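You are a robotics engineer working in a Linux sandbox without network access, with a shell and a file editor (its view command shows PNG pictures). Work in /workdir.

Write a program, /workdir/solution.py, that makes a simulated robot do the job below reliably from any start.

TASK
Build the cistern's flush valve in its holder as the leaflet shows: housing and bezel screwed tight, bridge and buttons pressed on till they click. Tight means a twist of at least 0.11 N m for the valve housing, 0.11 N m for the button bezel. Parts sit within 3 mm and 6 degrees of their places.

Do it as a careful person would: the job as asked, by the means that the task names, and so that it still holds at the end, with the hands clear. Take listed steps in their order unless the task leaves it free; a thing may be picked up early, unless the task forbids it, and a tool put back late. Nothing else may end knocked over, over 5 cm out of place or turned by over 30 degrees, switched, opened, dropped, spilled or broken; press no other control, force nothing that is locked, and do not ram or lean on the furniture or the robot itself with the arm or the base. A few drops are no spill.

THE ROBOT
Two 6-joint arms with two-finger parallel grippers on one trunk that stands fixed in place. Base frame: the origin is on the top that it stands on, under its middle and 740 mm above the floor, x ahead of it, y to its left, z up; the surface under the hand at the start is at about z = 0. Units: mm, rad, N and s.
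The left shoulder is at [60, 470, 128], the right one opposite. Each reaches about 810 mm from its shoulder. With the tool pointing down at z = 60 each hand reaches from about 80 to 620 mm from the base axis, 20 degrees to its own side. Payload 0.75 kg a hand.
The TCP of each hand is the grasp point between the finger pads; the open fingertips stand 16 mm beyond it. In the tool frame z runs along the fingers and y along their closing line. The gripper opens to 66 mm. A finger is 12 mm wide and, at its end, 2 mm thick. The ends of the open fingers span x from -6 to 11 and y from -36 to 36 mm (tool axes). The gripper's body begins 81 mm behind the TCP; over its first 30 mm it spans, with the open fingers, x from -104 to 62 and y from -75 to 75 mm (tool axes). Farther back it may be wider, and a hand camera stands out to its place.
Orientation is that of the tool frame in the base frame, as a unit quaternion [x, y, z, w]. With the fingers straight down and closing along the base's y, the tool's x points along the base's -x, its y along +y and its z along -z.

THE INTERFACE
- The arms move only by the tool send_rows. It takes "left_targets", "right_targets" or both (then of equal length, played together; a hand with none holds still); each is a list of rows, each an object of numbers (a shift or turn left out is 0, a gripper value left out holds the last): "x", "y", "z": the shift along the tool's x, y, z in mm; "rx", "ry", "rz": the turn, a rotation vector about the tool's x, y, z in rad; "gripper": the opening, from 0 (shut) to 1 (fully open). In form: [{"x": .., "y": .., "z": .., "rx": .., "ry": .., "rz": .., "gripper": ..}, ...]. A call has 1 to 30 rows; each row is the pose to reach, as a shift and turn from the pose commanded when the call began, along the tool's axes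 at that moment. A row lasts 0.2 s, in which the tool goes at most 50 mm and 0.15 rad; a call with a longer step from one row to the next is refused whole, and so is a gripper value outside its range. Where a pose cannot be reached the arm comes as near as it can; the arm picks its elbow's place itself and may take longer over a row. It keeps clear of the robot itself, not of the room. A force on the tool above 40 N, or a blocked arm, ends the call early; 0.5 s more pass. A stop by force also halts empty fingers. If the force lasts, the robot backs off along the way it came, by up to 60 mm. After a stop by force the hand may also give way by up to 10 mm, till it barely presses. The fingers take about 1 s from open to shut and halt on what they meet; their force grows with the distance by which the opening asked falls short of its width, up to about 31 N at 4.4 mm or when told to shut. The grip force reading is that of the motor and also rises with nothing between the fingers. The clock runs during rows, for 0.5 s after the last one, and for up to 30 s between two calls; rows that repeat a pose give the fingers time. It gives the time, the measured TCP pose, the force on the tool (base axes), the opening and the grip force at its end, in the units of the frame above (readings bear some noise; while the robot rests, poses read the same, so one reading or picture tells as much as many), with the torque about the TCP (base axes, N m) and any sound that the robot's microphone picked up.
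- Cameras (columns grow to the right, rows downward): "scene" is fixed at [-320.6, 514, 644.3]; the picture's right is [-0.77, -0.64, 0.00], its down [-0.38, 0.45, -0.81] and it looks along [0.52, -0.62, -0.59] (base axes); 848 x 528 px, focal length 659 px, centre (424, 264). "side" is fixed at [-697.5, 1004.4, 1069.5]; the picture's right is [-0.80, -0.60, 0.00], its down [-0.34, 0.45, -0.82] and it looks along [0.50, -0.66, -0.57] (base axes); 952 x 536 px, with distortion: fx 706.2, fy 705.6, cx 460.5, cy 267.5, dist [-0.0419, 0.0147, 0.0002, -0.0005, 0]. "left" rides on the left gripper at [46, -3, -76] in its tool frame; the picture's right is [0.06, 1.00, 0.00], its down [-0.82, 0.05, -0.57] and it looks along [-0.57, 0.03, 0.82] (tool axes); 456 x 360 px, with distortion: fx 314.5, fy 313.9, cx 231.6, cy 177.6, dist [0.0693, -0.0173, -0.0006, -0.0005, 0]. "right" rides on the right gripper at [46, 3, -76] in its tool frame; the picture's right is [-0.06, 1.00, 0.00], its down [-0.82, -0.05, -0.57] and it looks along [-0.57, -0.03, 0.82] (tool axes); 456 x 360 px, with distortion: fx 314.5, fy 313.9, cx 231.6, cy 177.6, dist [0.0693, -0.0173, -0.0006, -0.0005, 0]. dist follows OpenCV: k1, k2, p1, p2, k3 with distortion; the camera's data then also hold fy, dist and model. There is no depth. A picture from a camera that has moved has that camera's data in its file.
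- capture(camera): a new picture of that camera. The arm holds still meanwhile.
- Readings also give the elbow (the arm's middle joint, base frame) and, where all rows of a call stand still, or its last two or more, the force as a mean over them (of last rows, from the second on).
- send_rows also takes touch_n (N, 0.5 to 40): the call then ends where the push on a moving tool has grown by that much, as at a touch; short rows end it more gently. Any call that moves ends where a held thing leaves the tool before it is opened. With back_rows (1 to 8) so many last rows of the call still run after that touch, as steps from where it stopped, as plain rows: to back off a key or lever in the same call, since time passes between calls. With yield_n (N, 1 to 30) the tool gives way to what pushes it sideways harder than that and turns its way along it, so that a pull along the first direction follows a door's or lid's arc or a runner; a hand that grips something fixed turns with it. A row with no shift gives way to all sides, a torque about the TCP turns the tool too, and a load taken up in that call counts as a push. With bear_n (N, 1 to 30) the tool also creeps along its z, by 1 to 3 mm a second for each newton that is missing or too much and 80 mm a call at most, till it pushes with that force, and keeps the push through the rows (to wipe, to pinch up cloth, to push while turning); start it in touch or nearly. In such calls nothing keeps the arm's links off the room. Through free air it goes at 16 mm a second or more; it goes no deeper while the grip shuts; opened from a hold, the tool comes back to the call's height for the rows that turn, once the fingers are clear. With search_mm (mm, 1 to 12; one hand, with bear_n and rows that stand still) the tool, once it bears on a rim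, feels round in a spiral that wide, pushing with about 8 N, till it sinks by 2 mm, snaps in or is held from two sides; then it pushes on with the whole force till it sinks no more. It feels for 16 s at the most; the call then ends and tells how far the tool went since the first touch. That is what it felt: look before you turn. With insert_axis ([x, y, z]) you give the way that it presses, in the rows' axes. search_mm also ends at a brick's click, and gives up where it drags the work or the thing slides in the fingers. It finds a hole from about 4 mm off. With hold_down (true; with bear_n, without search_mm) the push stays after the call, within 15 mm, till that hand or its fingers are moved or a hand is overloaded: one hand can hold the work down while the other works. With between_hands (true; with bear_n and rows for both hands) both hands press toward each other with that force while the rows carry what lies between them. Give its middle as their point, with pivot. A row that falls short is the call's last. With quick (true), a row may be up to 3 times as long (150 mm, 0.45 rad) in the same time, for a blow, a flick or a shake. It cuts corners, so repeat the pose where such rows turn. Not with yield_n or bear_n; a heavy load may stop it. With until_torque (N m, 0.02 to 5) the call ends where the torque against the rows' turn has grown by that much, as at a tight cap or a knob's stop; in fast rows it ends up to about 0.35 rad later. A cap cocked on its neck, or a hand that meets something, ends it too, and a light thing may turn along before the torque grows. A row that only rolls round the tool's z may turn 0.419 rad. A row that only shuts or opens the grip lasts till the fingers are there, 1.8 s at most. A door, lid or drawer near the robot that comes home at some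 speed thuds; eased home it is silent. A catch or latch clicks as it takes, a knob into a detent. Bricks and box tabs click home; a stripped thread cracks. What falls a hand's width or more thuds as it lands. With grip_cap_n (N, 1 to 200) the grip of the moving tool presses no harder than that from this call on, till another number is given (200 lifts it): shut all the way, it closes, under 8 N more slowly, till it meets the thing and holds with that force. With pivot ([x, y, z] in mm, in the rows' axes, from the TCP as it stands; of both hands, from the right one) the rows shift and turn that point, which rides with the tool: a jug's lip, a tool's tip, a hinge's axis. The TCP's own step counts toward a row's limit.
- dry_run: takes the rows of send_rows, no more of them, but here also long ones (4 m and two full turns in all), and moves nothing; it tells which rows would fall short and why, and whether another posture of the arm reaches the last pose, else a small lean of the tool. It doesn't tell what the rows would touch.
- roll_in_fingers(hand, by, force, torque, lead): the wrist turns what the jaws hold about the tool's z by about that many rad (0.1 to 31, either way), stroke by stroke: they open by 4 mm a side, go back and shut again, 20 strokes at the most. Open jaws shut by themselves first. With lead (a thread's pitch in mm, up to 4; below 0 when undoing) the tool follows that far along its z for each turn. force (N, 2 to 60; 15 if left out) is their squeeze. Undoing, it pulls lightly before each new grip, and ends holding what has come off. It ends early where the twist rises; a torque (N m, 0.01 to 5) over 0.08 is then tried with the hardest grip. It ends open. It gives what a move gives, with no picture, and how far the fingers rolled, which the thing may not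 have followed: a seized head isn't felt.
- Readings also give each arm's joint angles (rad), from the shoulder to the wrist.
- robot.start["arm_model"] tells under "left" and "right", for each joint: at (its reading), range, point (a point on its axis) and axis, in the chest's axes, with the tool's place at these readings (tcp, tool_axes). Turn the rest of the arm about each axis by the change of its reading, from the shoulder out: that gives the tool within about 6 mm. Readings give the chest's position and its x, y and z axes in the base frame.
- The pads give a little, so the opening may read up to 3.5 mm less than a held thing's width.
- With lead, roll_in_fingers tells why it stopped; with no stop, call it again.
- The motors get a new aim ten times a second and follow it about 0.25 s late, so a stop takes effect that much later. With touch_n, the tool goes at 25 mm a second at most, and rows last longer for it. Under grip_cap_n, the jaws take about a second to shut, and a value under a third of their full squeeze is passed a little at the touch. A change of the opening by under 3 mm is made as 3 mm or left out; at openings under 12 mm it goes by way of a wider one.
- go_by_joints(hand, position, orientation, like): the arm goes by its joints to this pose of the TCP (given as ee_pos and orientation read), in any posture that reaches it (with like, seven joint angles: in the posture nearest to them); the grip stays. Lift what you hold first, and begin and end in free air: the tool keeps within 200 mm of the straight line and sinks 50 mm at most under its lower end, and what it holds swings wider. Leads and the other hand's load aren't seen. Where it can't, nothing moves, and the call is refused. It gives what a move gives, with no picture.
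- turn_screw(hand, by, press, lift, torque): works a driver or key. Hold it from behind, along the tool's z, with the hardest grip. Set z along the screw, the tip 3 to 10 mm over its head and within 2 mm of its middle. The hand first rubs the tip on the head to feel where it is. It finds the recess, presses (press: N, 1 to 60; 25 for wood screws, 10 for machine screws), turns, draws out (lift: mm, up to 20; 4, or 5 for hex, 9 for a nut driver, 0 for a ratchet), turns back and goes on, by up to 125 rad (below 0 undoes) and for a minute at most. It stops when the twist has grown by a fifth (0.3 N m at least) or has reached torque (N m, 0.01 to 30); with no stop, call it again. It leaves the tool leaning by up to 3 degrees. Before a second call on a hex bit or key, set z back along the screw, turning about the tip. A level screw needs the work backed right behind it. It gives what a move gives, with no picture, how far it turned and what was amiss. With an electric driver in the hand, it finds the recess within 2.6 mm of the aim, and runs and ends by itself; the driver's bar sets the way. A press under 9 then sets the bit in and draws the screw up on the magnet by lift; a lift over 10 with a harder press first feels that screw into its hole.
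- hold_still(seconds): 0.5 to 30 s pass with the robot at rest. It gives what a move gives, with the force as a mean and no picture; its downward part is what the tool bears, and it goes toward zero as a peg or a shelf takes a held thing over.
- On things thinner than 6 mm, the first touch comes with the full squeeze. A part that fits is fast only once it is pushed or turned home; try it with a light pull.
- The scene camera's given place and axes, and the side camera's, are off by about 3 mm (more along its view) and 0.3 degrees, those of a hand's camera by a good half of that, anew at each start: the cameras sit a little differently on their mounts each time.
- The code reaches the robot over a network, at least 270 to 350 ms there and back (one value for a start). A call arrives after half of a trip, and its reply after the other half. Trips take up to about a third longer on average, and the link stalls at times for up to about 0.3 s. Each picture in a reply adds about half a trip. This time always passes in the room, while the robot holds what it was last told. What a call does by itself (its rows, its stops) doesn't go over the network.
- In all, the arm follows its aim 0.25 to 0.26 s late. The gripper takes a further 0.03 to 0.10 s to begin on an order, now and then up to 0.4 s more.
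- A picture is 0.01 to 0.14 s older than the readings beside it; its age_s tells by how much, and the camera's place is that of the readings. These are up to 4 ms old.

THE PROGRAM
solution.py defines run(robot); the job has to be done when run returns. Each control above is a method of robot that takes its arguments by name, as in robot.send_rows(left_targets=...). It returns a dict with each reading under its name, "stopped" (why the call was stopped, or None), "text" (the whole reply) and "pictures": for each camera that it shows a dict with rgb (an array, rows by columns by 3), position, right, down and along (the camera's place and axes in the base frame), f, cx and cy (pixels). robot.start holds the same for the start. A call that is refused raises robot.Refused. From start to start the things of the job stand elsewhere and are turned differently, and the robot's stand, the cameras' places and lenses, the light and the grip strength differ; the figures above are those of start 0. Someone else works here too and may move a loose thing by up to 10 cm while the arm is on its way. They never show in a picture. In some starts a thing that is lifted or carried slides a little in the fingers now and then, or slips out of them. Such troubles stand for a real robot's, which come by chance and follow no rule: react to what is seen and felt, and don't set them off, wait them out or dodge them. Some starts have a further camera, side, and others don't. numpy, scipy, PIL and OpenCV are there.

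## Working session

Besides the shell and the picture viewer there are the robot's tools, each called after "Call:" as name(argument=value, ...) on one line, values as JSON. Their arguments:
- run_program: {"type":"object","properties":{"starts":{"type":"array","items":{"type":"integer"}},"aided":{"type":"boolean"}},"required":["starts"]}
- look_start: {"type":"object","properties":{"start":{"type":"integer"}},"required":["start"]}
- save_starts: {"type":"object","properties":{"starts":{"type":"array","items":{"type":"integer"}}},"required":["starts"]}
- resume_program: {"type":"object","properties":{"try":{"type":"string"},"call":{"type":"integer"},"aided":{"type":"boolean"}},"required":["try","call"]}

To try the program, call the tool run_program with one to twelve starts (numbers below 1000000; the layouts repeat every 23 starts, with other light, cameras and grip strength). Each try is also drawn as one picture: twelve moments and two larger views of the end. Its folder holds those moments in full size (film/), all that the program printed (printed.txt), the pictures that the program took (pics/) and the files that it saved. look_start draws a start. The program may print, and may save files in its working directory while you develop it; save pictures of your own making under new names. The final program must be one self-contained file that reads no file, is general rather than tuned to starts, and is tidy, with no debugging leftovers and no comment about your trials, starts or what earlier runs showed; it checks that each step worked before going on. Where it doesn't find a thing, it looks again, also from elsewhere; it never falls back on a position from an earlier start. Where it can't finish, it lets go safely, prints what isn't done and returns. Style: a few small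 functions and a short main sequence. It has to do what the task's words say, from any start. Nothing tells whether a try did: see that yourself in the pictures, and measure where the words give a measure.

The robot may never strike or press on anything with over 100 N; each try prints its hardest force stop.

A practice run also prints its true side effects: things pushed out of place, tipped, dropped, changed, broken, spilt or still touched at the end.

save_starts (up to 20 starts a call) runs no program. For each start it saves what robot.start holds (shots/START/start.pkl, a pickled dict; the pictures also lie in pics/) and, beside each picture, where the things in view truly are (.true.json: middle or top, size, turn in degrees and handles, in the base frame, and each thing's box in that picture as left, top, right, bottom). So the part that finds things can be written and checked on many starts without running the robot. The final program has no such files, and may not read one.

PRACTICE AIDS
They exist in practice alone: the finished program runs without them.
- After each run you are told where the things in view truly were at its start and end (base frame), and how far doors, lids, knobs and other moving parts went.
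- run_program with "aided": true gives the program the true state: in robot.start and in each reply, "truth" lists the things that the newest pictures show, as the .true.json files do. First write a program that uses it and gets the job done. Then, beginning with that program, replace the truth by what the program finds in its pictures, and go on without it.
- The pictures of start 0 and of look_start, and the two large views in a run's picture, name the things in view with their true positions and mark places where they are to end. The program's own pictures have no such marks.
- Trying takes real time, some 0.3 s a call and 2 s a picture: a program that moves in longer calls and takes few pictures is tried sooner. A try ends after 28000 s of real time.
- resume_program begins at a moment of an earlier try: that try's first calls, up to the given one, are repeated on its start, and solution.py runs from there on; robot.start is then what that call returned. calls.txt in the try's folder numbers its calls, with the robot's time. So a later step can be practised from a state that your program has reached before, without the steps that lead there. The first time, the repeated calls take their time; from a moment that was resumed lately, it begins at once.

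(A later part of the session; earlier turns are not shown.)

```bash
cd /workdir && cat dev/src/f_plan.py; sed -n 1,260p dev/src/g_steps.py
```

```text
# ---------------------------------------------------------------- getting about

PARKED = 45, 170, 280, -12
SURVEY = [(70, 170, 280, -12), (100, 170, 280, -12), (100, 290, 270, -10), (75, 300, 270, -10), (80, 330, 250, 10),
          (50, 290, 270, -10), (15, 170, 280, -12), PARKED]
LEAFLET_X, LEAFLET_LEAN = 240, .7
HAND_SKIN = skin(hand_shape(OPEN)[-4:], 20)


def leaflet_gap(world, points, spot):
    """The leaflet leans back on the holder's far side, though not over a spot where a part lies."""
    (x, y, z), ahead = points.T, world.things['outlet'].place[0, 1] > -.5
    depth, beside = LEAFLET_LEAN * z - x, abs(y) - abs(spot[1]) + 70 if abs(spot[1]) > 140 else np.inf
    return np.maximum(depth + LEAFLET_X, np.minimum(depth + spot[0] + 50, beside)).min() if ahead else np.inf


def room_for(world, arm, spared=(), other_hand=True, spot=(0, 0)):
    """A function that gives the gap between the surroundings and the hand and its load at a pose."""
    other = world.other(arm)
    points = [world.fixed] + [carry(other.tool.place, skin(hand_shape(other.width), 14))] * other_hand
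    points = np.vstack(points + [carry(each.place, each.skin) for each in world.known()
                                 if each is not arm.load and each not in spared])

    def gap(T, width=arm.width, load=arm.load):
        shapes = [(hand_shape(width), T)] + ([(load.shape, T @ load.T)] if load else [])
        near = points[norm(points - carry(T, [0, 0, -60])) < 200]
        gaps, body = [distance(shape, carry(inv(place), near)) for shape, place in shapes], carry(T, HAND_SKIN)
        return min(leaflet_gap(world, body, spot), body[:, 2].min(), *gaps)
    return gap


def above(arm, T, z, pull=0):
    """A pose over T at this height, pulled towards the arm's easy reach and tilted as far as it needs."""
    out = (T - arm.shoulder)[:3, 3] * [1, 1, 0]
    x, y, _ = T[:3, 3] + out / norm(out) * np.clip(250 - norm(out), -pull, pull)
    for tilt in sorted(np.arange(-36, 40, 4) * DEG, key=abs):
        raised = pose(x, y, max(z, T[2, 3]), *np.cross(out / norm(out), [0, 0, tilt])) @ pose(*-T[:3, 3]) @ T
        if arm.reaches(raised):
            return raised
    return T


def travel(world, arm, goal, width=None):
    """Takes the hand to a pose by the lowest way that keeps clear of everything."""
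    start = arm.tool.place
    gap = room_for(world, arm, spot=max(tuple(T[:2, 3]) for T in (start, goal)))
    widest = max(arm.width, width or 0)
    ends = [(T[:2, 3], gap(T, widest)) for T in (start, goal)]
    standing = [each for each in list(world.things.values())[2:] if each.state in ('lost', 'loose')]
    tallest = max((each.skin[:, 2].max() for each in standing), default=0)
    hanging = carry(arm.load.T, arm.load.skin)[:, 2].max() if arm.load else TIP
    heights = np.arange(max(min(start[2, 3], goal[2, 3]), tallest + hanging + 20), 380, 20)
    ways = sorted(itertools.product(heights, (0, 70, 160)), key=sum)
    for room, (z, pull) in itertools.product((22, 12, 6), ways):
        up, down = ([above(arm, T, h) for h in (*np.arange(T[2, 3], z + 1, 45), z)] + [above(arm, T, z, pull)]
                    for T in (start, goal))
        path = joint_path([arm.solve(T) for T in [start, *up, *down[::-1], goal]])
        poses = map(arm.tool_at, sorted(path, key=lambda q: norm(q - path[len(path) // 2])))
        if min(map(arm.elbow_room, path)) > min(arm.elbow_room(arm.joints.read), 0) - 4 and all(
                gap(T, widest) >= min(room, *(.6 * g + .15 * norm(T[:2, 3] - xy) for xy, g in ends)) for T in poses):
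            return arm.follow(path, width=width)
    raise Trouble(f'no free way for the {arm.side} hand')


def park(world, arm):
    travel(world, arm, arm.polar(*PARKED), OPEN)


def survey(world, arm, short=0, until=lambda: False):
    """Looks at the table from a round of viewpoints, stopping short of each by this share of the way."""
    for last, view in itertools.pairwise(np.array([PARKED, *SURVEY])):
        if not until():
            travel(world, arm, arm.polar(*view + short * (last - view)), OPEN)
            world.look(arm)


def find(world, thing):
    """Looks all over the table for a lost thing, first on the side where it last was and each time from elsewhere."""
    for arm in sorted(world.arms, key=lambda arm: norm((arm.shoulder - thing.place)[:2, 3])):
        if thing.state == 'lost':
            park(world, world.other(arm))
            survey(world, arm, .4 * thing.searches % 1, lambda: thing.state != 'lost' and thing.sightings > 1)
    if thing.state == 'lost':
        thing.searches, thing.least_score, thing.fallen = thing.searches + 1, max(.9 * thing.least_score, KEPT), True
        raise Trouble(f'the {thing.name} is not to be seen')


def watch(world, arm, z, keep_off=None):
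    """Brings the free hand to where its camera sees the valve at this height, unless it is in the way there."""
    x, y, _ = (world.things['outlet'].place - arm.shoulder)[:3, 3]
    station = arm.polar(abs(np.arctan2(y, x)) / DEG, np.hypot(x, y) - 185, max(z + 60, 170), 35)
    if keep_off is not None and norm(carry(station, [0, 0, -120])[:2] - keep_off[:2, 3]) < 240:
        park(world, arm)
    elif norm((station - arm.tool.place)[:3, 3]) > 20:
        travel(world, arm, station, OPEN)


# ---------------------------------------------------------------- the steps and their grips

HOVER, THREAD, STROKE, TIGHT, TOUCH = 18, 6, 100 * DEG, .17, 6
PUSH = {'screw': 6, 'click': 9, 'loose': 13, 'snug': 30}


@dataclasses.dataclass
class Step:
    """A part is held across `width` with the fingertips at the height `tips`. It goes to `x` on the
    outlet, meets its guide with its foot at the height `entry` and comes to rest at `seat`."""
    name: str
    width: float
    tips: float
    x: float
    entry: float
    seat: float
    joint: str = 'loose'
    pressed: tuple = None                    # where the fingertips press it: x, z and their opening
    middle: float = 0                        # where along its x it is held
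    turns: tuple = tuple(range(0, 360, 15))  # how the hand may be turned on it, in degrees
    flat: tuple = None                       # the width and middle of a grip on a button's flat side
    berth: float = 0                         # how far along x it keeps from its neighbour on the way down
    skew: float = 0                          # how far the closing fingers turn it, in degrees
    shift: float = 0                         # where along its y it is held
    pitch: float = 0                         # how far from its top towards its x the hand comes at it
    squeeze: float = FULL_GRIP               # the most that the fingers may squeeze it with
    spot: np.ndarray = None                  # a place on the table to go to instead of the outlet
    dragged: bool = False                    # whether it is dragged over the table instead of lifted

    @property
    def opening(self):
        return min(self.width + (18 if self.spot is None else 14) + .35 * abs(self.skew), OPEN)

    def hold(self, turn, tilt, skew=0):
        """The tool's pose on the part."""
        grip = pose(self.middle * (1 - abs(skew) / 70), self.shift, self.tips + 4, ry=self.pitch)
        return pose(rz=skew * DEG) @ grip @ pose(rz=turn * DEG) @ pose(ry=np.pi - tilt * DEG) @ inv(PADS)

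    def goal(self, world, z=0):
        """The part's pose so high above its seat."""
        base = world.things['outlet'].place if self.spot is None else self.spot
        return pose(z=z) @ base @ pose(self.x, 0, self.seat)

    def hover(self, world):
        """The part's pose before it is lowered."""
        return self.goal(world, self.entry - self.seat + HOVER) @ pose(self.berth)

    def stopover(self, spot, **grip):
        """A move of the part to a place on the table."""
        return dataclasses.replace(self, x=0, entry=0, seat=0, joint='loose', spot=spot, **grip)

    def drags(self, place):
        """Moves that only drag a button from its place, for which a poor grip will do."""
        for shift, skew in itertools.product((0, 7, -7, 13, -13), (0, 18, -18, 35, -35)) if self.flat else []:
            yield self.stopover(place, width=self.flat[0], middle=self.flat[1], turns=(90, 270),
                                skew=skew, shift=shift, dragged=True)


STEPS = [Step('seal', 17.6, 7, 0, 78, 38.3, 'snug', (0, 3.1, 26), squeeze=12),
         Step('piston', 15, 69, 0, 78, 56.5),
         Step('housing', 58.2, 93, 0, 144, 44.3, 'screw'),
         Step('tube', 24.5, 92, 54, 57, 38),
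         Step('float', 31.4, 20, -52, 159, 78),
         Step('collar', 19.4, 4, -52, 159, 114.3),
         Step('bridge', 49.7, 14, 0, 159, 140.3, 'click', (0, 11.6, 55)),
         Step('first rod', 12.9, 32, -10, 174, 152.3),
         Step('second rod', 12.9, 32, 10, 174, 152.3),
         Step('bezel', 55, 30, 0, 197, 168.3, 'screw'),
         Step('small button', 40.8, 14, 0, 206, 196.3, 'click', (-10, 21.1, 22), -5, (0, 180), (17.3, -12)),
         Step('large button', 41.6, 14.5, 0, 206, 196.3, 'click', (10, 21.5, 22), 6, (0, 180), (23.4, 9), 3)]


def best_hold(arm, gap, holds, places, width, need, shunned=()):
    """The hold on a part at these places that gives the hand room and leaves its wrist straightest, and its cost."""
    best, width = (np.inf, None), min(width, OPEN)
    level = [(abs(arm.solve(T)[5]), hold) for hold in holds
             if abs((T := places[0] @ hold)[2, 1]) < .15 and (T @ PADS)[2, 3] > 3]
    for cost, hold in sorted(level, key=lambda each: each[0]):
        tools = [place @ hold for place in places]
        if cost < best[0] and all(map(arm.reaches, tools)):
            failures = sum(norm(twist(inv(T) @ tools[0]) / np.repeat([30, .6], 3)) < 1 for T in shunned)
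            room = min(20 if failures < 2 else 10 / failures, *(gap(T, width, None) for T in tools))
            cost += 20 / room - 1 if room >= need else np.inf
            if cost < best[0] and arm.may_descend(tools[0], width, 2 * need - 6):
                best = cost, hold
    return best


def choose_grip(world, moves, start, need):
    """The best way to take a part at `start` with this much room, for the first of these moves that it suits:
    its cost, the move, the arm, and the tool's pose on the part when taking and when setting it."""
    step, best = moves[0], None
    thing, least = world.things[step.name], np.inf
    gap = room_for(world, world.arms[0], [thing], False, start[:2, 3])
    most = 12 if step.joint == 'click' else 52 if not upright(start) else 16 if step.spot is None else 32
    alike = [step.turns] if thing.round and not step.pitch else list(zip(step.turns))
    for tilt, arm in itertools.product(sorted(range(-most, most + 1, 4), key=abs), world.arms):
        reaching = abs(tilt) / 5 + norm((start - arm.shoulder)[:2, 3]) / 150
        for turns in alike if reaching < least else []:
            first, taking = best_hold(arm, gap, [step.hold(turn, tilt, step.skew) for turn in turns],
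                                      [start, pose(z=45) @ start], step.opening, need, thing.shunned)
            for move in moves if reaching + first < least else []:
                holds, places = [step.hold(turn, tilt) for turn in turns], [move.goal(world), move.hover(world)]
                second, setting = ((0, holds[0]) if move.dragged else
                                   best_hold(arm, gap, holds, places, step.width + 8, 1.5 if step.spot is None else 20))
                if reaching + first + second < least:
                    least = reaching + first + second
                    best = least, move, arm, taking, setting
                    break
    return best


def free_spots(world, thing):
    """Places on the table for a part, near the holder and on the part's side of it."""
    outlet = world.things['outlet'].place
    taken = np.vstack([world.fixed] + [carry(each.place, each.skin) for each in world.known() if each is not thing])
    radius = norm(thing.skin[:, :2]).max() if upright(thing.place) else thing.size
    spots = [xy for xy in itertools.product(range(-10, 240, 40), range(-320, 321, 40))
             if norm(taken - [*xy, 0]).min() > 35 + radius]
    spots.sort(key=lambda xy: norm(np.subtract(xy, [150, np.clip(thing.place[1, 3], -80, 80)])))
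    turns = [0] if thing.round else [0, 60, -60, 100, -100]
    return [pose(*xy, rz=twist(outlet)[5] + turn * DEG) for xy in spots[:12] for turn in turns]


def laid(thing, spot):
    """The places of a fallen part with its middle on a spot, in every direction."""
    centred = pose(*-carry(thing.place, thing.middle)[:2]) @ thing.place
    return [spot @ pose(rz=turn * DEG) @ centred for turn in range(0, 360, 45)]


def plan(world, step):
    """The next move of a part and its grip: to its place, or to a spot from where a hand can take it on."""
    thing = world.things[step.name]

    def handy(places, moves, need):
        onward = [(choose_grip(world, moves, place, need), place) for place in places]
        return [place for _, place in sorted((each for each in onward if each[0]), key=lambda each: each[0][0])]

    @functools.cache
    def spots():
        return handy(free_spots(world, thing), [step], 20)

    def choices():
        yield [step]
        for middle in sorted({step.middle, 2 * step.middle}, key=abs):
            yield (standing := [step.stopover(spot, middle=middle) for spot in spots()])
        if upright(thing.place):
            yield from zip(step.drags(thing.place))
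        else:
            places = handy([place for spot in spots()[:8] for place in laid(thing, spot)], standing, 8)
            grip = dict(middle=middle, turns=(0, 180), pitch=np.pi / 2 * np.sign(thing.place[2, 0]))
            yield [step.stopover(place, **grip) for place in places]
    for need in (6, 4, 1.5):
        for moves in choices():
            if grip := moves and choose_grip(world, moves, thing.place, need):
                return grip[1:]
    thing.state = 'lost'
    raise Trouble(f'no hand can get at the {step.name}')


# ---------------------------------------------------------------- taking and setting

def creep(arm, goal, point, end, pace=7, push=TOUCH, until=lambda left: False):
    """Lowers the tool towards goal() till it is `end` above it, steering a point of the tool onto
    the goal's vertical. What it meets it presses with up to `push`; gives the height that is left."""
    halts = [arm.halts] * 2
    for _ in range(40):
        T, G = arm.tool.place @ pose(*point), goal() @ pose(*point)
        left = T[2, 3] - G[2, 3]
        if left < end + 1 or arm.push > push or norm(arm.aside) > 9 or until(left) or arm.halts > halts[0] + 7:
            break
        way, rise = twist(inv(T) @ pose(z=left) @ G), 1.5 if halts[-1] > halts[-2] else -min(pace, left - end)
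        if arm.push > TOUCH and left < 4:
            arm.bear(min(arm.push + pace, push + 3), np.clip((G - T)[:2, 3], -2.5, 2.5))
        else:
            arm.line(pose(z=rise) @ T @ pose(*way * .7) @ pose(*-point))
        halts.append(arm.halts)
    return left


def steady(arm, goal, point, within=1.2):
    """Corrects the tool sideways till a point of it is this near the goal's vertical."""
    height = carry(arm.tool.place, point)[2]
    for _ in range(6):
        T, G = arm.tool.place @ pose(*point), goal() @ pose(*point)
        way = twist(inv(T) @ pose(z=max(height, T[2, 3]) - G[2, 3]) @ G)
        if norm((T - G)[:2, 3]) < within and norm(way[3:]) < 1.2 * within * DEG or arm.push > 7 or norm(arm.aside) > 4:
            return
        arm.line(T @ pose(*way * .7) @ pose(*-point))


def grasp(world, arm, thing, step, taking):
    """Shuts the fingers on a part, which centres it between them."""
    arm.grip(0, step.squeeze)
    if not -5 < arm.width - step.width < 4 + abs(step.skew) / 2:
        raise Trouble(f'the fingers have missed the {thing.name}')
    if thing.name in RACKED and not thing.parent and thing.place[2, 3] > 4:
        world.fixed = np.vstack([world.fixed, carry(thing.place, skin([ring(33, -8, 0), ring(9, 0, 15)], 12))])
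    x, _, z, _, pitch, yaw = twist(inv(arm.tool.place @ PADS) @ thing.place @ taking @ PADS)
    lever = adjoint(thing.hold @ PADS)
    thing.play = lever @ spread(.7, .3, 1.5, .5, 2, .1 if thing.round else 2) @ lever.T
    thing.put(PADS @ pose(x, 0, z, 0, pitch, 0 if thing.round else yaw) @ inv(thing.hold @ PADS), thing.play, arm.tool)
    thing.state, thing.width, thing.shunned, arm.load = 'held', step.width, [], thing


def confirm(world, arm, thing, seen_at, may_be_hidden=True):
    """Looks whether a part still is where it was seen."""
    world.look(arm)
    if not (may_be_hidden if thing.score is None else thing.score > MISSED):
        thing.state = 'lost'
    change = twist(inv(seen_at) @ thing.place)
    if thing.state == 'lost' or norm(change[:3]) > 15 or norm(change[3:]) > 15 * DEG:
        raise Trouble(f'the {thing.name} is not where it was')


def take(world, arm, step, taking):
    """Comes down over a part, making sure on the way that it is still there, and grips it."""
    thing, seen_at = world.things[step.name], world.things[step.name].place
    arm.halts = 0
    thing.shunned.append(seen_at @ taking)

    def goal():
        T = thing.place @ taking
        return pose(*arm.outward(T) * min(1.2 * arm.halts, 9)) @ T
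    clear = carry(seen_at, thing.skin)[:, 2].max() - carry(goal(), TIPS)[2]
    watch(world, world.other(arm), step.entry, seen_at)
    travel(world, arm, pose(z=clear + 30) @ goal(), OPEN)
    confirm(world, arm, thing, seen_at, may_be_hidden=not upright(seen_at))
    arm.grip(step.opening)
    for height in clear + 8, 0:
        left = creep(arm, goal, TIPS, height, 11)
        if left > height + 5:
            raise Trouble(f'the fingers do not get down to the {thing.name}')
        confirm(world, arm, thing, seen_at)
        if height:
            steady(arm, goal, TIPS)
    if left < -3:
        arm.line(goal())
        creep(arm, goal, TIPS, 0)
    grasp(world, arm, thing, step, taking)


def look_at_load(world, arm, cameras):
    """Finds anew how the part sits in the fingers, as it may have slid."""
    for wide in (1, 12):
        arm.load.loosen(wide * arm.load.play)
        if world.sees(arm.load, cameras):
            return


def bring(world, arm, step):
    """Lifts the held part and carries it over its place."""
    hover = step.hover(world)
    x, y, z = (hover - arm.load.place)[:3, 3]
    arm.line(pose(z=z if np.hypot(x, y) < 10 else 45) @ arm.tool.place, step=8)
    look_at_load(world, arm, [arm])
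    travel(world, arm, hover @ inv(arm.load.T))
    if step.spot is None:
        watch(world, world.other(arm), step.entry)
```

```bash
cd /workdir && sed -n 260,525p dev/src/g_steps.py; cat dev/wrap.py dev/res.sh
```

```text
def drag(world, arm):
    """Drags the held part clear of the arm's base and of its neighbours, never towards an edge; gives that spot."""
    gap, start = room_for(world, arm), arm.tool.place
    least, band, ends = min(gap(start) - 1, 4), max(abs(start[0, 3] - 120), 120), [start]
    for turn in range(-75, 76, 15):
        way = [pose(*carry(pose(z=1, rz=turn * DEG), far * arm.outward(start))) @ start for far in range(8, 81, 8)]
        ends += itertools.takewhile(lambda T: gap(T) > least and arm.reaches(T) and abs(T[0, 3] - 120) < band, way)
    arm.line(max(ends, key=lambda T: min(gap(T), 30) + norm((T - arm.shoulder)[:2, 3]) / 2), step=5)
    x, y, *_, turn = twist(arm.load.place)
    return pose(x, y, rz=turn)


def lower(world, arm, step):
    """Lines the held part up with its place and lowers it till it is home."""
    thing, depth, arm.clicked = arm.load, step.entry - step.seat, False

    def goal():
        return step.goal(world) @ pose(berth) @ inv(thing.T)

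    def ends(left):
        if step.joint == 'snug':
            return left < 4 and arm.push > 23
        caught = left > depth - 2.5 and arm.push > 7
        return caught or arm.clicked and step.joint == 'click' or left < 1.5 and arm.push > 3 and step.joint == 'loose'
    for _ in range(4):
        for height, berth in ((10, step.berth), (5, 0)):
            look_at_load(world, arm, [arm, world.other(arm)])
            creep(arm, goal, thing.T[:3, 3], depth + height, 6)
        steady(arm, goal, thing.T[:3, 3], 1)
        left = creep(arm, goal, thing.T[:3, 3], -4, 7, PUSH[step.joint], ends)
        if left < {'click': 6, 'snug': depth - 8}.get(step.joint, 2.5):
            return
        arm.ease()
        arm.line(pose(z=2 if step.joint == 'snug' else 8) @ arm.tool.place)  # a snug part would lift the outlet
    raise Trouble(f'the {thing.name} does not go into its place')


def leave(world, arm, step):
    """Notes that the part is out of the fingers and should be in its place."""
    thing, outlet = arm.load, world.things['outlet']
    doubt = thing.spread(1, 2.5, 1.5, 2)
    if step.spot is None:
        thing.put(pose(step.x, 0, max(step.seat, thing.place[2, 3] * (step.joint == 'snug'))), doubt, outlet)
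        outlet.loosen(outlet.spread(.4, .1, .2, 2))
    else:
        thing.put(step.spot, thing.spread(3, .5, .3, 5))
    thing.state, arm.load = 'set' if thing.parent else 'loose', None


def let_go(world, arm, step):
    arm.ease()
    leave(world, arm, step)
    arm.grip(arm.width + 13)
    withdraw(arm, world.things[step.name])


def withdraw(arm, thing):
    """Raises the fingertips clear of a part."""
    rise = carry(thing.place, thing.skin)[:, 2].max() + 22 - carry(arm.tool.place, TIPS)[2]
    arm.line(pose(z=max(rise, 5)) @ arm.tool.place, step=8)


def check(world, step, low, high, degrees=6):
    """Makes sure by eye that a part stands on its place, within these heights over its seat; gives its height."""
    thing = world.things[step.name]
    if not world.sees(thing, world.arms):
        thing.loosen(thing.spread(3, 8, 4, 5))
        if not world.sees(thing, world.arms):
            thing.state = 'set' if thing.fast else 'lost'
            raise Trouble(f'the {thing.name} is not seen in its place')
    middle, slack = pose(*thing.middle), np.sqrt(world.belief.between(thing.parent, thing)[1][2, 2])
    x, y, z, *turn = twist(inv(step.goal(world) @ middle) @ thing.place @ middle)
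    askew = norm(np.array(turn[:2] if thing.round else turn)) > degrees * DEG
    if np.hypot(x, y) > 3 or askew or not low - slack < z < high + slack:
        thing.state = 'set' if thing.fast else 'loose'
        raise Trouble(f'the {thing.name} does not sit in its place')
    return z


# ---------------------------------------------------------------- screwing and pressing

def stroke(arm, idling):
    """Turns the gripped part, in small steps once it resists; tells whether it has got tight."""
    idle = np.clip(np.median(idling), .03, .1)
    twists = [arm.roll(STROKE, until_torque=.08)]
    felt = arm.reply['stopped']
    idling += [] if felt else twists
    while len(twists) < 14 and (max(twists[-2:]) > idle + .06 or felt and len(twists) < 7):
        twists.append(arm.roll(3 * DEG))
        if min(twists[-2:]) > idle + TIGHT:
            return True
    return False


def screw(world, step):
    """Screws a part down stroke by stroke, the fingers beside the float's rod. The hand bears
    down a little, which keeps the outlet between the holder's pegs."""
    thing, idling = world.things[step.name], [.04]

    def grip(turn, z=0):
        sunk = np.clip(thing.T[2, 3] - step.seat, -THREAD, 0)
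        return step.goal(world, sunk + z + step.tips + TIP) @ pose(rz=turn + STROKE / 2) @ pose(ry=np.pi)
    arm, turn = min(itertools.product(world.arms, (0, np.pi)), key=lambda choice: (
        not choice[0].reaches(grip(choice[1], 22)), norm((choice[0].tool.place - thing.place)[:2, 3]),
        abs(choice[0].solve(grip(choice[1]))[5] + STROKE / 2)))
    watch(world, world.other(arm), step.entry)
    travel(world, arm, grip(turn, 26), OPEN)
    for _ in range(22):
        steady(arm, lambda: grip(turn), TIPS)
        creep(arm, lambda: grip(turn), TIPS, 1, 10)
        arm.grip(0, 25)
        arm.bear(5)
        rolled, tight = arm.joints.read[5], stroke(arm, idling)
        arm.ease()
        arm.grip(OPEN)
        thing.put(pose(z=thing.T[2, 3]), thing.spread(.5, 1.7, .5, 0), thing.parent)
        thing.parent.loosen(thing.parent.spread(.4, .1, .1, 2))
        world.look(world.other(arm))
        if tight:
            return withdraw(arm, thing)
        arm.roll(rolled - arm.joints.read[5], .35)
    raise Trouble(f'the {thing.name} does not get tight')


def press(world, arm, step):
    """Presses a part home with the lower edges of the spread fingertips."""
    thing, (x, z, width) = world.things[step.name], step.pressed
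    edge = carry(PADS, [-np.clip(100 * thing.hold[2, 0], -5, 5), 0, 4])

    def goal():
        return step.goal(world) @ pose(*[x, 0, z] - carry(thing.hold, edge)) @ thing.hold
    arm.grip(width)
    creep(arm, goal, edge, thing.T[2, 3] - step.seat + 10, 10)
    steady(arm, goal, edge)
    creep(arm, goal, edge, -8, 6, 29, lambda _: arm.clicked)
    arm.ease()
    thing.put(thing.T @ pose(z=step.seat - thing.T[2, 3]), thing.spread(1, 3, 1, 3), thing.parent)
    withdraw(arm, thing)
    if step.joint == 'click' and not arm.clicked:
        raise Trouble(f'the {thing.name} has not clicked')


# ---------------------------------------------------------------- the job

def put_in_place(world, step):
    """Takes a part to its place, by way of spots on the table where it has to."""
    thing = world.things[step.name]
    for _ in range(5):
        find(world, thing)
        move, arm, taking, thing.hold = plan(world, step)
        take(world, arm, move, taking)
        if move.dragged:
            move.spot = drag(world, arm)
        else:
            bring(world, arm, move)
            lower(world, arm, move)
        let_go(world, arm, move)
        if move is step:
            return
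    raise Trouble(f'the {step.name} is still on the table')


def fit(world, step):
    """Does what is left to do of a step, and checks it."""
    thing, outlet = world.things[step.name], world.things['outlet']
    find(world, outlet)
    outlet.state = 'set'
    for arm in world.arms:
        arm.holder_y = outlet.place[1, 3]
    if thing.state != 'set':
        put_in_place(world, step)
    arm = min(world.arms, key=lambda arm: norm((arm.tool.place - thing.place)[:2, 3]))
    if step.joint == 'screw':
        check(world, step, -THREAD - 3, 3)
        thing.fast = True
        screw(world, step)
    elif step.joint == 'click' and not arm.clicked:
        check(world, step, -3, 8, 3.5)
        press(world, arm, step)
    elif step.joint == 'snug' and check(world, step, -3, step.entry - step.seat) > 1.2:
        press(world, arm, step)
    thing.fast, sunk = step.joint != 'loose', THREAD * (step.joint == 'screw')
    check(world, step, -sunk - 3, -sunk + 2.5)


def put_down(world, arm, step):
    """Sets the held part on a free spot of the table."""
    gap = room_for(world, arm)
    for spot, turn in itertools.product(free_spots(world, arm.load), (0, 60, -60, 120, -120, 180)):
        move = step.stopover(spot @ pose(rz=turn * DEG))
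        if arm.reaches(T := move.spot @ inv(arm.load.T)) and gap(T, OPEN) > 15:
            bring(world, arm, move)
            lower(world, arm, move)
            return let_go(world, arm, move)
    raise Trouble(f'there is no room to put the {step.name} down')


def recover(world, step):
    """Frees the hands after a mishap."""
    thing = world.things[step.name]
    if thing.state == 'loose':
        thing.loosen(thing.spread(3, .1, .1, 5))
    for arm in world.arms:
        if arm.has_lost_load():
            T = thing.place
            leave(world, arm, step)
            if norm((T - thing.place)[:2, 3]) > 8:
                thing.put(T, SHAKE)
                thing.state = 'lost'
            thing.fallen = True
        arm.ease()
        if not arm.load:
            arm.grip(arm.width + 13)
        arm.line(above(arm, arm.tool.place, arm.tool.place[2, 3] + 30))
        if arm.load and norm((thing.place - step.goal(world))[:2, 3]) < 10:
            bring(world, arm, step)
        if arm.load:
            put_down(world, arm, step)


def attempt(world, step):
    """Tries a step several times; tells whether it is done."""
    for tries in range(7):
        try:
            if tries:
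                recover(world, step)
            if tries < 6:
                fit(world, step)
                return True
        except Trouble as trouble:
            print(f'Fitting the {step.name}: {trouble}.')
    return False


def look_round(world):
    """Takes the hands back from the leaflet and looks the table over."""
    for arm in world.arms:
        back = [arm.solve(arm.polar(bearing, *PARKED[1:])) for bearing in (abs(arm.joints.read[0]) / DEG, PARKED[0])]
        with contextlib.suppress(Trouble):
            arm.follow(joint_path([arm.joints.read, *back]), width=OPEN)
        world.gauge_camera(arm)
    for arm in world.arms:
        with contextlib.suppress(Trouble):
            survey(world, arm)


def stand_clear(world, arm):
    """Sets down what the hand still holds, right where it is, and takes the hand away."""
    if arm.load:
        floor = pose(z=-arm.load.place[2, 3]) @ arm.tool.place
        creep(arm, lambda: floor, TIPS, -3, 11)
        arm.load = None
        arm.grip(OPEN)
    park(world, arm)


def run(robot):
    world = World(robot)
    look_round(world)
    undone = [step.name for step in itertools.dropwhile(lambda step: attempt(world, step), STEPS)]
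    for arm in world.arms:
        with contextlib.suppress(Trouble):
            stand_clear(world, arm)
    print(f"Not done: {', '.join(undone)}." if undone else 'The flush valve is built.')
"""development wrapper: logs calls, looks and truth"""
import sys,os,time,traceback,pickle
import sol
from sol import *
from dbg import overlay
np.set_printoptions(precision=1,suppress=True,linewidth=200)
S=type('S',(),dict(n=0,truth={},world=None,time=0,looks=[],moves=[]))
def f(v,p=1): return '['+' '.join(f'{x:.{p}f}' for x in np.ravel(v))+']'
def tw(T): return twist(T)/[1,1,1,DEG,DEG,DEG]
def lean(T): return np.r_[T[:3,3],T[0,2]/DEG,T[1,2]/DEG,np.arctan2(T[1,0],T[0,0])/DEG]
class Spy:
    def __init__(s,r): s.r=r; s.start=r.start; s.Refused=r.Refused
    def __getattr__(s,name):
        def call(**kw):
            r=getattr(s.r,name)(**kw); S.n+=1; S.time=r.get('time_s',S.time)
            if r.get('truth') and name=='capture':
                rods=[t for t in r['truth'] if t['name']=='push rod']
                S.truth.update({t['name']:t for t in r['truth']}); S.fresh=r['truth']
            extra={k:v for k,v in r.items() if k not in s.start and v!='' and not any(x in k for x in ('allow','mean force','truth','so far','stopped'))}
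            if name!='capture': extra.update({'txt':l for l in r['text'].split('\n') if not l.startswith(('left','right','time_s','chest','heard','stopped','stops so far','hardest'))})
            if name=='dry_run': S.dry=getattr(S,'dry',0)+1
            elif extra or r.get('stopped'): print('   !',S.n,name,extra,r.get('stopped'))
            return r
        return call
def true_of(name):
    key='push rod' if 'rod' in name else name.split()[0]; o=S.truth.get('valve outlet'); out=''
    for t in getattr(S,'fresh',[]):
        if key in t['name'] and o:
            O=pose(*o['centre'][:2],0,rz=o['yaw']*DEG)@pose(-5.6)
            out+=f" true{f(carry(inv(O),t['centre'])[:2],0)} z{f(t['foot_top_z'],0)} tilt {t['tilt']} yaw {(t['yaw']-o['yaw']+180)%360-180:.0f}"
    return out
def save(w,name):
    r=w.robot
    for o in (w,*w.arms): o.robot=None
    pickle.dump((w,S.n,S.truth),open(f'state_{S.n}.pkl','wb'))
    for o in (w,*w.arms): o.robot=r
def restore(robot,run,n):
    w,S.n,S.truth=pickle.load(open(f'/workdir/runs/{run}/state_{n}.pkl','rb')); S.world=w
    for o in (w,*w.arms): o.robot=robot
    for a in w.arms: a.sliding=np.zeros(6); a.push=0; a.clicked=False; a.halts=0; a.aside=np.zeros(2); a.read(a.reply); a.cast=getattr(a,'cast',np.zeros(2))
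    for t in w.things.values(): t.shape=SHAPES[t.name]; t.least_score=FOUND.get(t.name,.38); t.shunned=[]; t.fallen=getattr(t,'fallen',False); t.best_score=getattr(t,'best_score',.6)
    return w
def patch():
    look0=World.look
    def look(w,arm,*a,**k):
        before={n:t.state for n,t in w.things.items()}; S.world=w
        v=look0(w,arm,*a,**k); t=w.things.get(getattr(S,'part',None)); msg=''
        if t and t.state!='lost' and w.things['outlet'].state!='lost':
            msg=f"{t.name} {t.state} "+(f"{t.score:.2f}" if t.score is not None else '-')+f" {f(lean(inv(w.things['outlet'].place)@t.place))}"+(f" grip{f(tw(t.hold@t.T)[:5])}" if t.state=='held' else '')+true_of(t.name)
        low=' '.join(f'{n[:5]}:{x.score:.2f}'+(f'/{x.surprise:.0f}!' if getattr(x,'surprise',0)>4 else '') for n,x in w.things.items() if x.score is not None and (x.score<sol.KEPT or getattr(x,'surprise',0)>4) and x is not t)
        ch=' '.join(f'{n}->{x.state}' for n,x in w.things.items() if x.state!=before[n])
        print(' look',S.n,arm.side[0],msg,'| low' if low else '',low,ch)
        cv2.imwrite(f'ov/{S.n:04d}.jpg',overlay(w,arm,v,text=f'{S.n} {arm.side}'),[cv2.IMWRITE_JPEG_QUALITY,92]); return v
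    World.look=look
    rematch0=World.rematch
    def rematch(w,view,arm,t,poor):
        r=rematch0(w,view,arm,t,poor)
        if r is not poor: print('  HEAL',S.n,arm.side[0],t.name,round(poor.score,2),round(r.score,2),f(tw(inv(poor.T)@r.T)))
        return r
    World.rematch=rematch
    send0=Arm.send
    def send(arm,changes,width=None,**k):
        q0,t0=arm.joints.read.copy(),arm.torque.copy()
        try: send0(arm,changes,width,**k)
        finally:
            S.moves.append((S.n,arm.side,q0,t0,changes[-1],arm.joints.read.copy(),arm.torque.copy(),getattr(arm,'want',None),S.stack[-1] if S.stack else '')); arm.want=None
            w=S.world; rel=''
            if w and arm.load: rel='part'+f(lean(inv(w.things['outlet'].place)@arm.load.place))
            elif w and getattr(S,'part',None): rel='tip'+f(carry(inv(w.things[S.part].place)@arm.tool.place,[2.5,0,16]))
            print('    mv',S.n,arm.side[0],len(changes),rel,'F',f(np.r_[arm.aside,arm.push],0),f'M{arm.torque[5]:.2f}','w',arm.width,k if k else '')
    Arm.send=send
    follow0=Arm.follow
    def follow(arm,path,**k):
        arm.want=path[-1] if len(path)<=30 else None; return follow0(arm,path,**k)
    Arm.follow=follow; S.stack=[]
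    def traced(name):
        g=getattr(sol,name)
        def h(*a,**k):
            st=[x for x in a if isinstance(x,Step)]
            if st: S.part=st[0].name
            if name in ('fit','screw','press'): save(a[0],f'{name}_{S.part.split()[0]}')
            print(' '*len(S.stack)+'>',name,S.part if st else '',f'#{S.n} t={S.time:.0f}'); S.stack.append(name)
            try:
                r=g(*a,**k)
                if name=='plan': print('   chosen',None if r[0].spot is None else lean(r[0].spot),[x.side if isinstance(x,Arm) else (round(float(np.arccos(min(1,-x[2,2]))/DEG)),round(float(np.arctan2(-x[0,1],x[1,1])/DEG))) for x in r[1:]],*([r[0].width,r[0].middle,r[0].skew,r[0].shift] if r[0].spot is not None else []))
                return r
            except Trouble as e: print('   TROUBLE in',name,e); raise
            finally: S.stack.pop()
        setattr(sol,name,h)
    for n in 'fit survey watch travel plan lower creep steady grasp take bring let_go screw press find drag check recover put_down'.split():
        if hasattr(sol,n): traced(n)
    sol.NOTE=lambda *a: print('  NOTE',*[f(x,2) if isinstance(x,(float,np.ndarray)) else x for x in a])
def main(robot,body):
    real=sys.stdout; sys.stdout=open('log.txt','w',buffering=1); os.makedirs('ov',exist_ok=True); patch(); t0=time.time(); pickle.dump(robot.start,open('start.pkl','wb'))
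    try: body(Spy(robot))
    except Exception: traceback.print_exc(file=sys.stdout)
    pickle.dump(S.moves,open('moves.pkl','wb')); print('real time',round(time.time()-t0),'cpu',round(time.process_time())); sys.stdout=real
#!/bin/sh
# res.sh run n first last [python lines]
cat > /workdir/solution.py <<F
import sys; sys.path.insert(0,'/workdir/dev')
import wrap, sol
from sol import *
def body(robot):
    w=wrap.restore(robot,'$1',$2)
    $5
    all(sol.attempt(w,st) for st in STEPS[$3:$4])
    wrap.save(w,'end')
def run(robot):
    wrap.main(robot, body)
F
```

```bash
cd /workdir && head -3 runs/051_start276/calls.txt | cut -c1-200; grep -v dry_run runs/051_start276/calls.txt | awk 'NR>640' | cut -c1-110 | awk '{print $1,$2,$3,$4,$5,$6}' | head -5; grep -c dry_run runs/051_start276/calls.txt; ls runs/051_start276/pics/*.png | sed 's/.*\///' | sort -n | tail -72 | tr '\n' ' '; cat dev/src/c_filter.py | sed -n 45,99p; head -40 dev/guard4.py
```

```text
1 5.0 s send_rows
2 5.3 s capture
3 8.4 s send_rows
1029 1267.6 s send_rows  
1030 1269.2 s send_rows  
1031 1270.8 s send_rows  
1032 1272.3 s send_rows  
1033 1273.9 s send_rows  
2029
398_right.png 402_right.png 407_right.png 411_right.png 414_right.png 416_right.png 417_left.png 419_right.png 420_left.png 434_left.png 435_right.png 451_left.png 452_right.png 454_right.png 458_right.png 462_right.png 465_right.png 467_right.png 468_left.png 471_right.png 472_left.png 483_left.png 484_right.png 486_right.png 490_right.png 493_right.png 497_right.png 499_right.png 500_left.png 503_right.png 504_left.png 515_left.png 516_right.png 521_right.png 526_right.png 529_right.png 532_right.png 534_right.png 535_left.png 537_right.png 538_left.png 554_left.png 555_right.png 566_left.png 581_left.png 588_left.png 596_left.png 606_left.png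 613_left.png 621_left.png 631_left.png 643_left.png 651_left.png 665_left.png 667_left.png 668_right.png 1071_right.png 1075_right.png 1088_right.png 1500_right.png 1790_right.png 1805_right.png 1809_right.png 2093_right.png 2498_right.png 2500_right.png 2502_right.png 2504_right.png 2506_right.png 2508_right.png 2510_right.png 2512_right.png         return frames[-1], twists


class Belief:
    """The Kalman filter over all links."""

    def __init__(self):
        self.links, self.doubt = [], np.zeros((0, 0))

    def between(self, frame, link):
        """The pose of a link in another's frame, its covariance, and its slope in the states."""
        (A, a), (B, b) = frame.locate(), link.locate()
        slope = adjoint(inv(B)) @ (b - a)
        return inv(A) @ B, slope @ self.doubt @ slope.T + spread(.1, .1, .1, .1, .1, .1), slope

    def update(self, frame, link, fitted, information):
        expected, doubt, slope = self.between(frame, link)
        gain = self.doubt @ slope.T
        change = gain @ np.linalg.solve(doubt, twist(inv(expected) @ fitted))
        self.doubt -= gain @ information @ inv(np.eye(6) + doubt @ information) @ gain.T
        self.doubt = (self.doubt + self.doubt.T) / 2
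        for each in self.links:
            each.correct(change[each.states])


# ---------------------------------------------------------------- the arms

UPPER_ARM, ELBOW_BEND, FOREARM, WRIST = 305.85, .19595, 300, 199.7
LOW = np.array([-3.05, -1.81, .62, -1.8, .25, -2.95])
HIGH = np.array([3.05, 1.2, 2.75, 1.8, 2.16, 2.95])


def chain(q):
    """The frames of the six joints from the shoulder; the last is the tool's."""
    steps = [pose(rz=q[0]), pose(ry=q[1]),
             pose(UPPER_ARM * np.sin(ELBOW_BEND), 0, UPPER_ARM * np.cos(ELBOW_BEND), ry=q[2]),
             pose(z=FOREARM, rz=q[3]), pose(ry=q[4]), pose(z=WRIST, rz=q[5])]
    return list(itertools.accumulate(steps, np.matmul))


def joint_twists(frames, point):
    axes = np.array([F[:3, axis] for F, axis in zip(frames, (2, 1, 1, 2, 1, 2))])
    return np.c_[np.cross(axes, point - np.array(frames)[:, :3, 3]), axes].T


def angles(T):
    """The joint angles, elbow up, for a tool pose; out of reach, those of the stretched arm."""
    x, y, z = wrist = T[:3, 3] - WRIST * T[:3, 2]
    bend = np.arccos(np.clip((wrist @ wrist - UPPER_ARM ** 2 - FOREARM ** 2) / (2 * UPPER_ARM * FOREARM), -1, 1))
    lean = np.arctan2(np.hypot(x, y), z) - np.arctan2(FOREARM * np.sin(bend), UPPER_ARM + FOREARM * np.cos(bend))
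    R = pose(ry=-lean - bend) @ pose(rz=-np.arctan2(y, x)) @ T
    return np.array([np.arctan2(y, x), lean - ELBOW_BEND, bend + ELBOW_BEND, np.arctan2(R[1, 2], R[0, 2]),
                     np.arccos(np.clip(R[2, 2], -1, 1)), np.arctan2(R[2, 1], -R[2, 0])])


from common import *
from sol import *
from scipy.optimize import least_squares
np.set_printoptions(precision=1,suppress=True,linewidth=200)
B,Fr=pickle.load(open('guard.pkl','rb')); T=np.array([t for t,w in B+Fr]); W=np.array([w for t,w in B+Fr]); n=len(B)
u=np.linspace(0,1,12)
def g1(p):
    ax,ay,h,rc,m,y0,y1,x0,x1,x2,x3,z1=p
    P=np.array([np.stack(np.broadcast_arrays(xa+(xb-xa)*u,s*(W[:,None]/2+k*(y0+(y1-y0)*u)),16+(z1-16)*u,1),-1) for s in(-1,1) for xa,xb in((x0,x1),(x2,x3)) for k in (0,1)])
    Q=np.einsum('nij,knuj->knui',T,P); d=np.stack([abs(Q[...,0])-ax+rc,abs(Q[...,1])-ay+rc],-1)
    side=norm(np.maximum(d,0))+np.minimum(d.max(-1),0)-rc; e=np.stack([side,Q[...,2]-h],-1)
    return (norm(np.maximum(e,0))+np.minimum(e.max(-1),0)).min((0,2))-m
def g2(p):
    ax,ay,h,rc,y0,y1,r0,r1,z0,z1=p
    P=np.array([np.stack(np.broadcast_arrays(2,s*(W[:,None]/2+(y0+(y1-y0)*u)),z0+(z1-z0)*u,1),-1) for s in(-1,1)])
    Q=np.einsum('nij,knuj->knui',T,P); d=np.stack([abs(Q[...,0])-ax+rc,abs(Q[...,1])-ay+rc],-1)
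    side=norm(np.maximum(d,0))+np.minimum(d.max(-1),0)-rc; e=np.stack([side,Q[...,2]-h],-1)
    return (norm(np.maximum(e,0))+np.minimum(e.max(-1),0)-(r0+(r1-r0)*u)).min((0,2))
for g,p0 in ((g1,[90,90,65,30,20,2,27,9,30,-2,-28,-60]),(g2,[90,90,65,30,3,15,23,45,12,-60])):
    def res(p): G=g(p); return np.r_[G[:n],np.minimum(G[n:],0)]
    r=least_squares(res,p0,loss='cauchy',f_scale=1.5); G=g(r.x)
    print(r.x,r.cost,np.percentile(G[:n],[1,5,25,50,75,95,99]),np.percentile(G[n:],[0,.5,1,2]),G[n-2:n])
```

```bash
cd /workdir && python3 -c "
import cv2,numpy as np
n=['1071','1075','1088','1500','1790','1805','1809','2093','2498']
im=[cv2.imread(f'runs/051_start276/pics/{k}_right.png') for k in n]
for i,k in zip(im,n): cv2.putText(i,k,(5,20),0,.7,(0,255,255),2)
cv2.imwrite('dev/m.png',np.vstack([np.hstack(im[i:i+3]) for i in (0,3,6)]))
"; grep -v dry_run runs/051_start276/calls.txt | awk '$1>660' | awk '{printf "%s:%s:%s ",$1,$2,substr($4,1,1)}'
```

```text
804:1126.3:s 817:1133.2:s 828:1139.0:s 847:1148.3:s 854:1152.4:s 865:1158.4:s 882:1166.6:s 891:1171.7:s 899:1176.2:s 910:1182.0:s 917:1186.2:s 929:1192.4:s 948:1201.6:s 958:1207.1:s 966:1212.1:s 978:1218.3:s 994:1226.0:s 998:1229.1:s 1008:1234.7:s 1010:1236.9:s 1011:1242.5:s 1012:1242.8:c 1013:1244.8:s 1014:1246.4:s 1015:1247.8:s 1016:1248.2:c 1017:1250.0:s 1018:1251.5:s 1019:1253.0:s 1020:1254.4:s 1021:1255.8:s 1022:1257.2:s 1023:1258.6:s 1024:1260.1:s 1025:1261.6:s 1026:1263.1:s 1027:1264.7:s 1028:1265.0:c 1029:1267.6:s 1030:1269.2:s 1031:1270.8:s 1032:1272.3:s 1033:1273.9:s 1034:1275.8:s 1035:1277.3:s 1036:1279.0:s 1037:1281.0:s 1038:1283.1:s 1229:1366.3:s 1242:1373.1:s 1253:1378.8:s 1271:1387.5:s 1278:1391.7:s 1289:1397.2:s 1306:1405.4:s 1315:1410.7:s 1323:1415.4:s 1334:1421.2:s 1341:1425.4:s 1353:1431.6:s 1372:1440.7:s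 1382:1446.3:s 1390:1450.8:s 1402:1457.6:s 1418:1465.3:s 1422:1468.0:s 1433:1473.7:s 1435:1475.6:s 1436:1477.1:s 1437:1477.5:c 1438:1479.5:s 1439:1481.0:s 1440:1483.0:s 1441:1484.4:s 1442:1486.0:s 1443:1487.9:s 1444:1490.7:s 1632:1569.2:s 1634:1571.7:s 1652:1580.5:s 1655:1582.7:s 1662:1586.8:s 1667:1590.0:s 1669:1592.2:s 1685:1600.1:s 1693:1604.8:s 1711:1613.3:s 1714:1615.6:s 1720:1619.4:s 1722:1621.5:s 1724:1623.5:s 1725:1625.1:s 1726:1625.6:c 1727:1627.8:s 1728:1628.8:s 1729:1630.9:s 1730:1632.7:s 1731:1634.4:s 1732:1636.0:s 1733:1637.3:s 1734:1638.9:s 1735:1640.1:s 1736:1641.7:s 1737:1643.3:s 1738:1644.8:s 1739:1646.3:s 1740:1646.7:c 1741:1648.4:s 1742:1650.0:s 1743:1651.7:s 1744:1652.1:c 1745:1654.6:s 1746:1656.2:s 1747:1657.7:s 1748:1659.7:s 1749:1661.2:s 1750:1662.7:s 1751:1664.3:s 1752:1666.2:s 1753:1669.7:s 1941:1749.8:s 1956:1757.5:s 1959:1759.7:s 1962:1762.3:s 1967:1765.8:s 1970:1768.3:s 1986:1776.2:s 1994:1780.9:s 2012:1789.7:s 2015:1792.1:s 2021:1795.8:s 2023:1797.9:s 2025:1799.8:s 2026:1801.5:s 2027:1801.9:c 2028:1803.7:s 2029:1805.2:s 2030:1807.0:s 2031:1808.5:s 2032:1810.1:s 2033:1812.0:s 2034:1814.7:s 2222:1895.1:s 2224:1897.3:s 2233:1902.2:s 2238:1905.6:s 2247:1910.5:s 2250:1913.0:s 2252:1915.2:s 2257:1918.6:s 2269:1924.7:s 2274:1928.2:s 2288:1935.2:s 2294:1938.8:s 2307:1945.4:s 2309:1947.5:s 2320:1953.5:s 2327:1957.4:s 2339:1963.5:s 2344:1966.9:s 2355:1972.5:s 2357:1974.7:s 2367:1980.0:s 2379:1986.1:s 2386:1990.1:s 2395:1995.1:s 2397:1997.2:s 2408:2003.0:s 2421:2009.7:s 2422:2011.1:s 2423:2013.0:s 2424:2014.6:s 2425:2016.3:s 2426:2018.2:s 2427:2021.3:s 2428:2024.0:s 2429:2024.4:c 2430:2027.0:s 2431:2027.4:c 2432:2029.9:s 2433:2030.3:c 2434:2032.9:s 2435:2033.3:c 2436:2035.7:s 2437:2036.1:c 2438:2039.1:s 2439:2039.5:c 2440:2042.7:s 2441:2043.1:c 2442:2045.6:s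 2443:2046.0:c 2444:2049.1:s 2632:2128.7:s 2642:2134.2:s 2647:2137.4:s 2659:2143.6:s 2663:2146.8:s 2665:2149.1:s 2670:2152.5:s 2683:2159.4:s 2688:2162.6:s 2703:2170.2:s 2710:2174.4:s 2723:2181.2:s 2725:2183.2:s 2737:2189.5:s 2742:2192.9:s 2749:2197.2:s 2762:2204.0:s 2766:2207.1:s 2778:2213.1:s 2781:2215.6:s 2791:2221.2:s 2805:2228.2:s 2812:2232.3:s 2822:2237.9:s 2824:2240.0:s 2835:2245.8:s 2850:2253.0:s 2851:2254.5:s 2852:2256.4:s 2853:2258.0:s 2854:2259.8:s 2855:2261.6:s 2856:2263.2:s 2857:2264.8:s 
```

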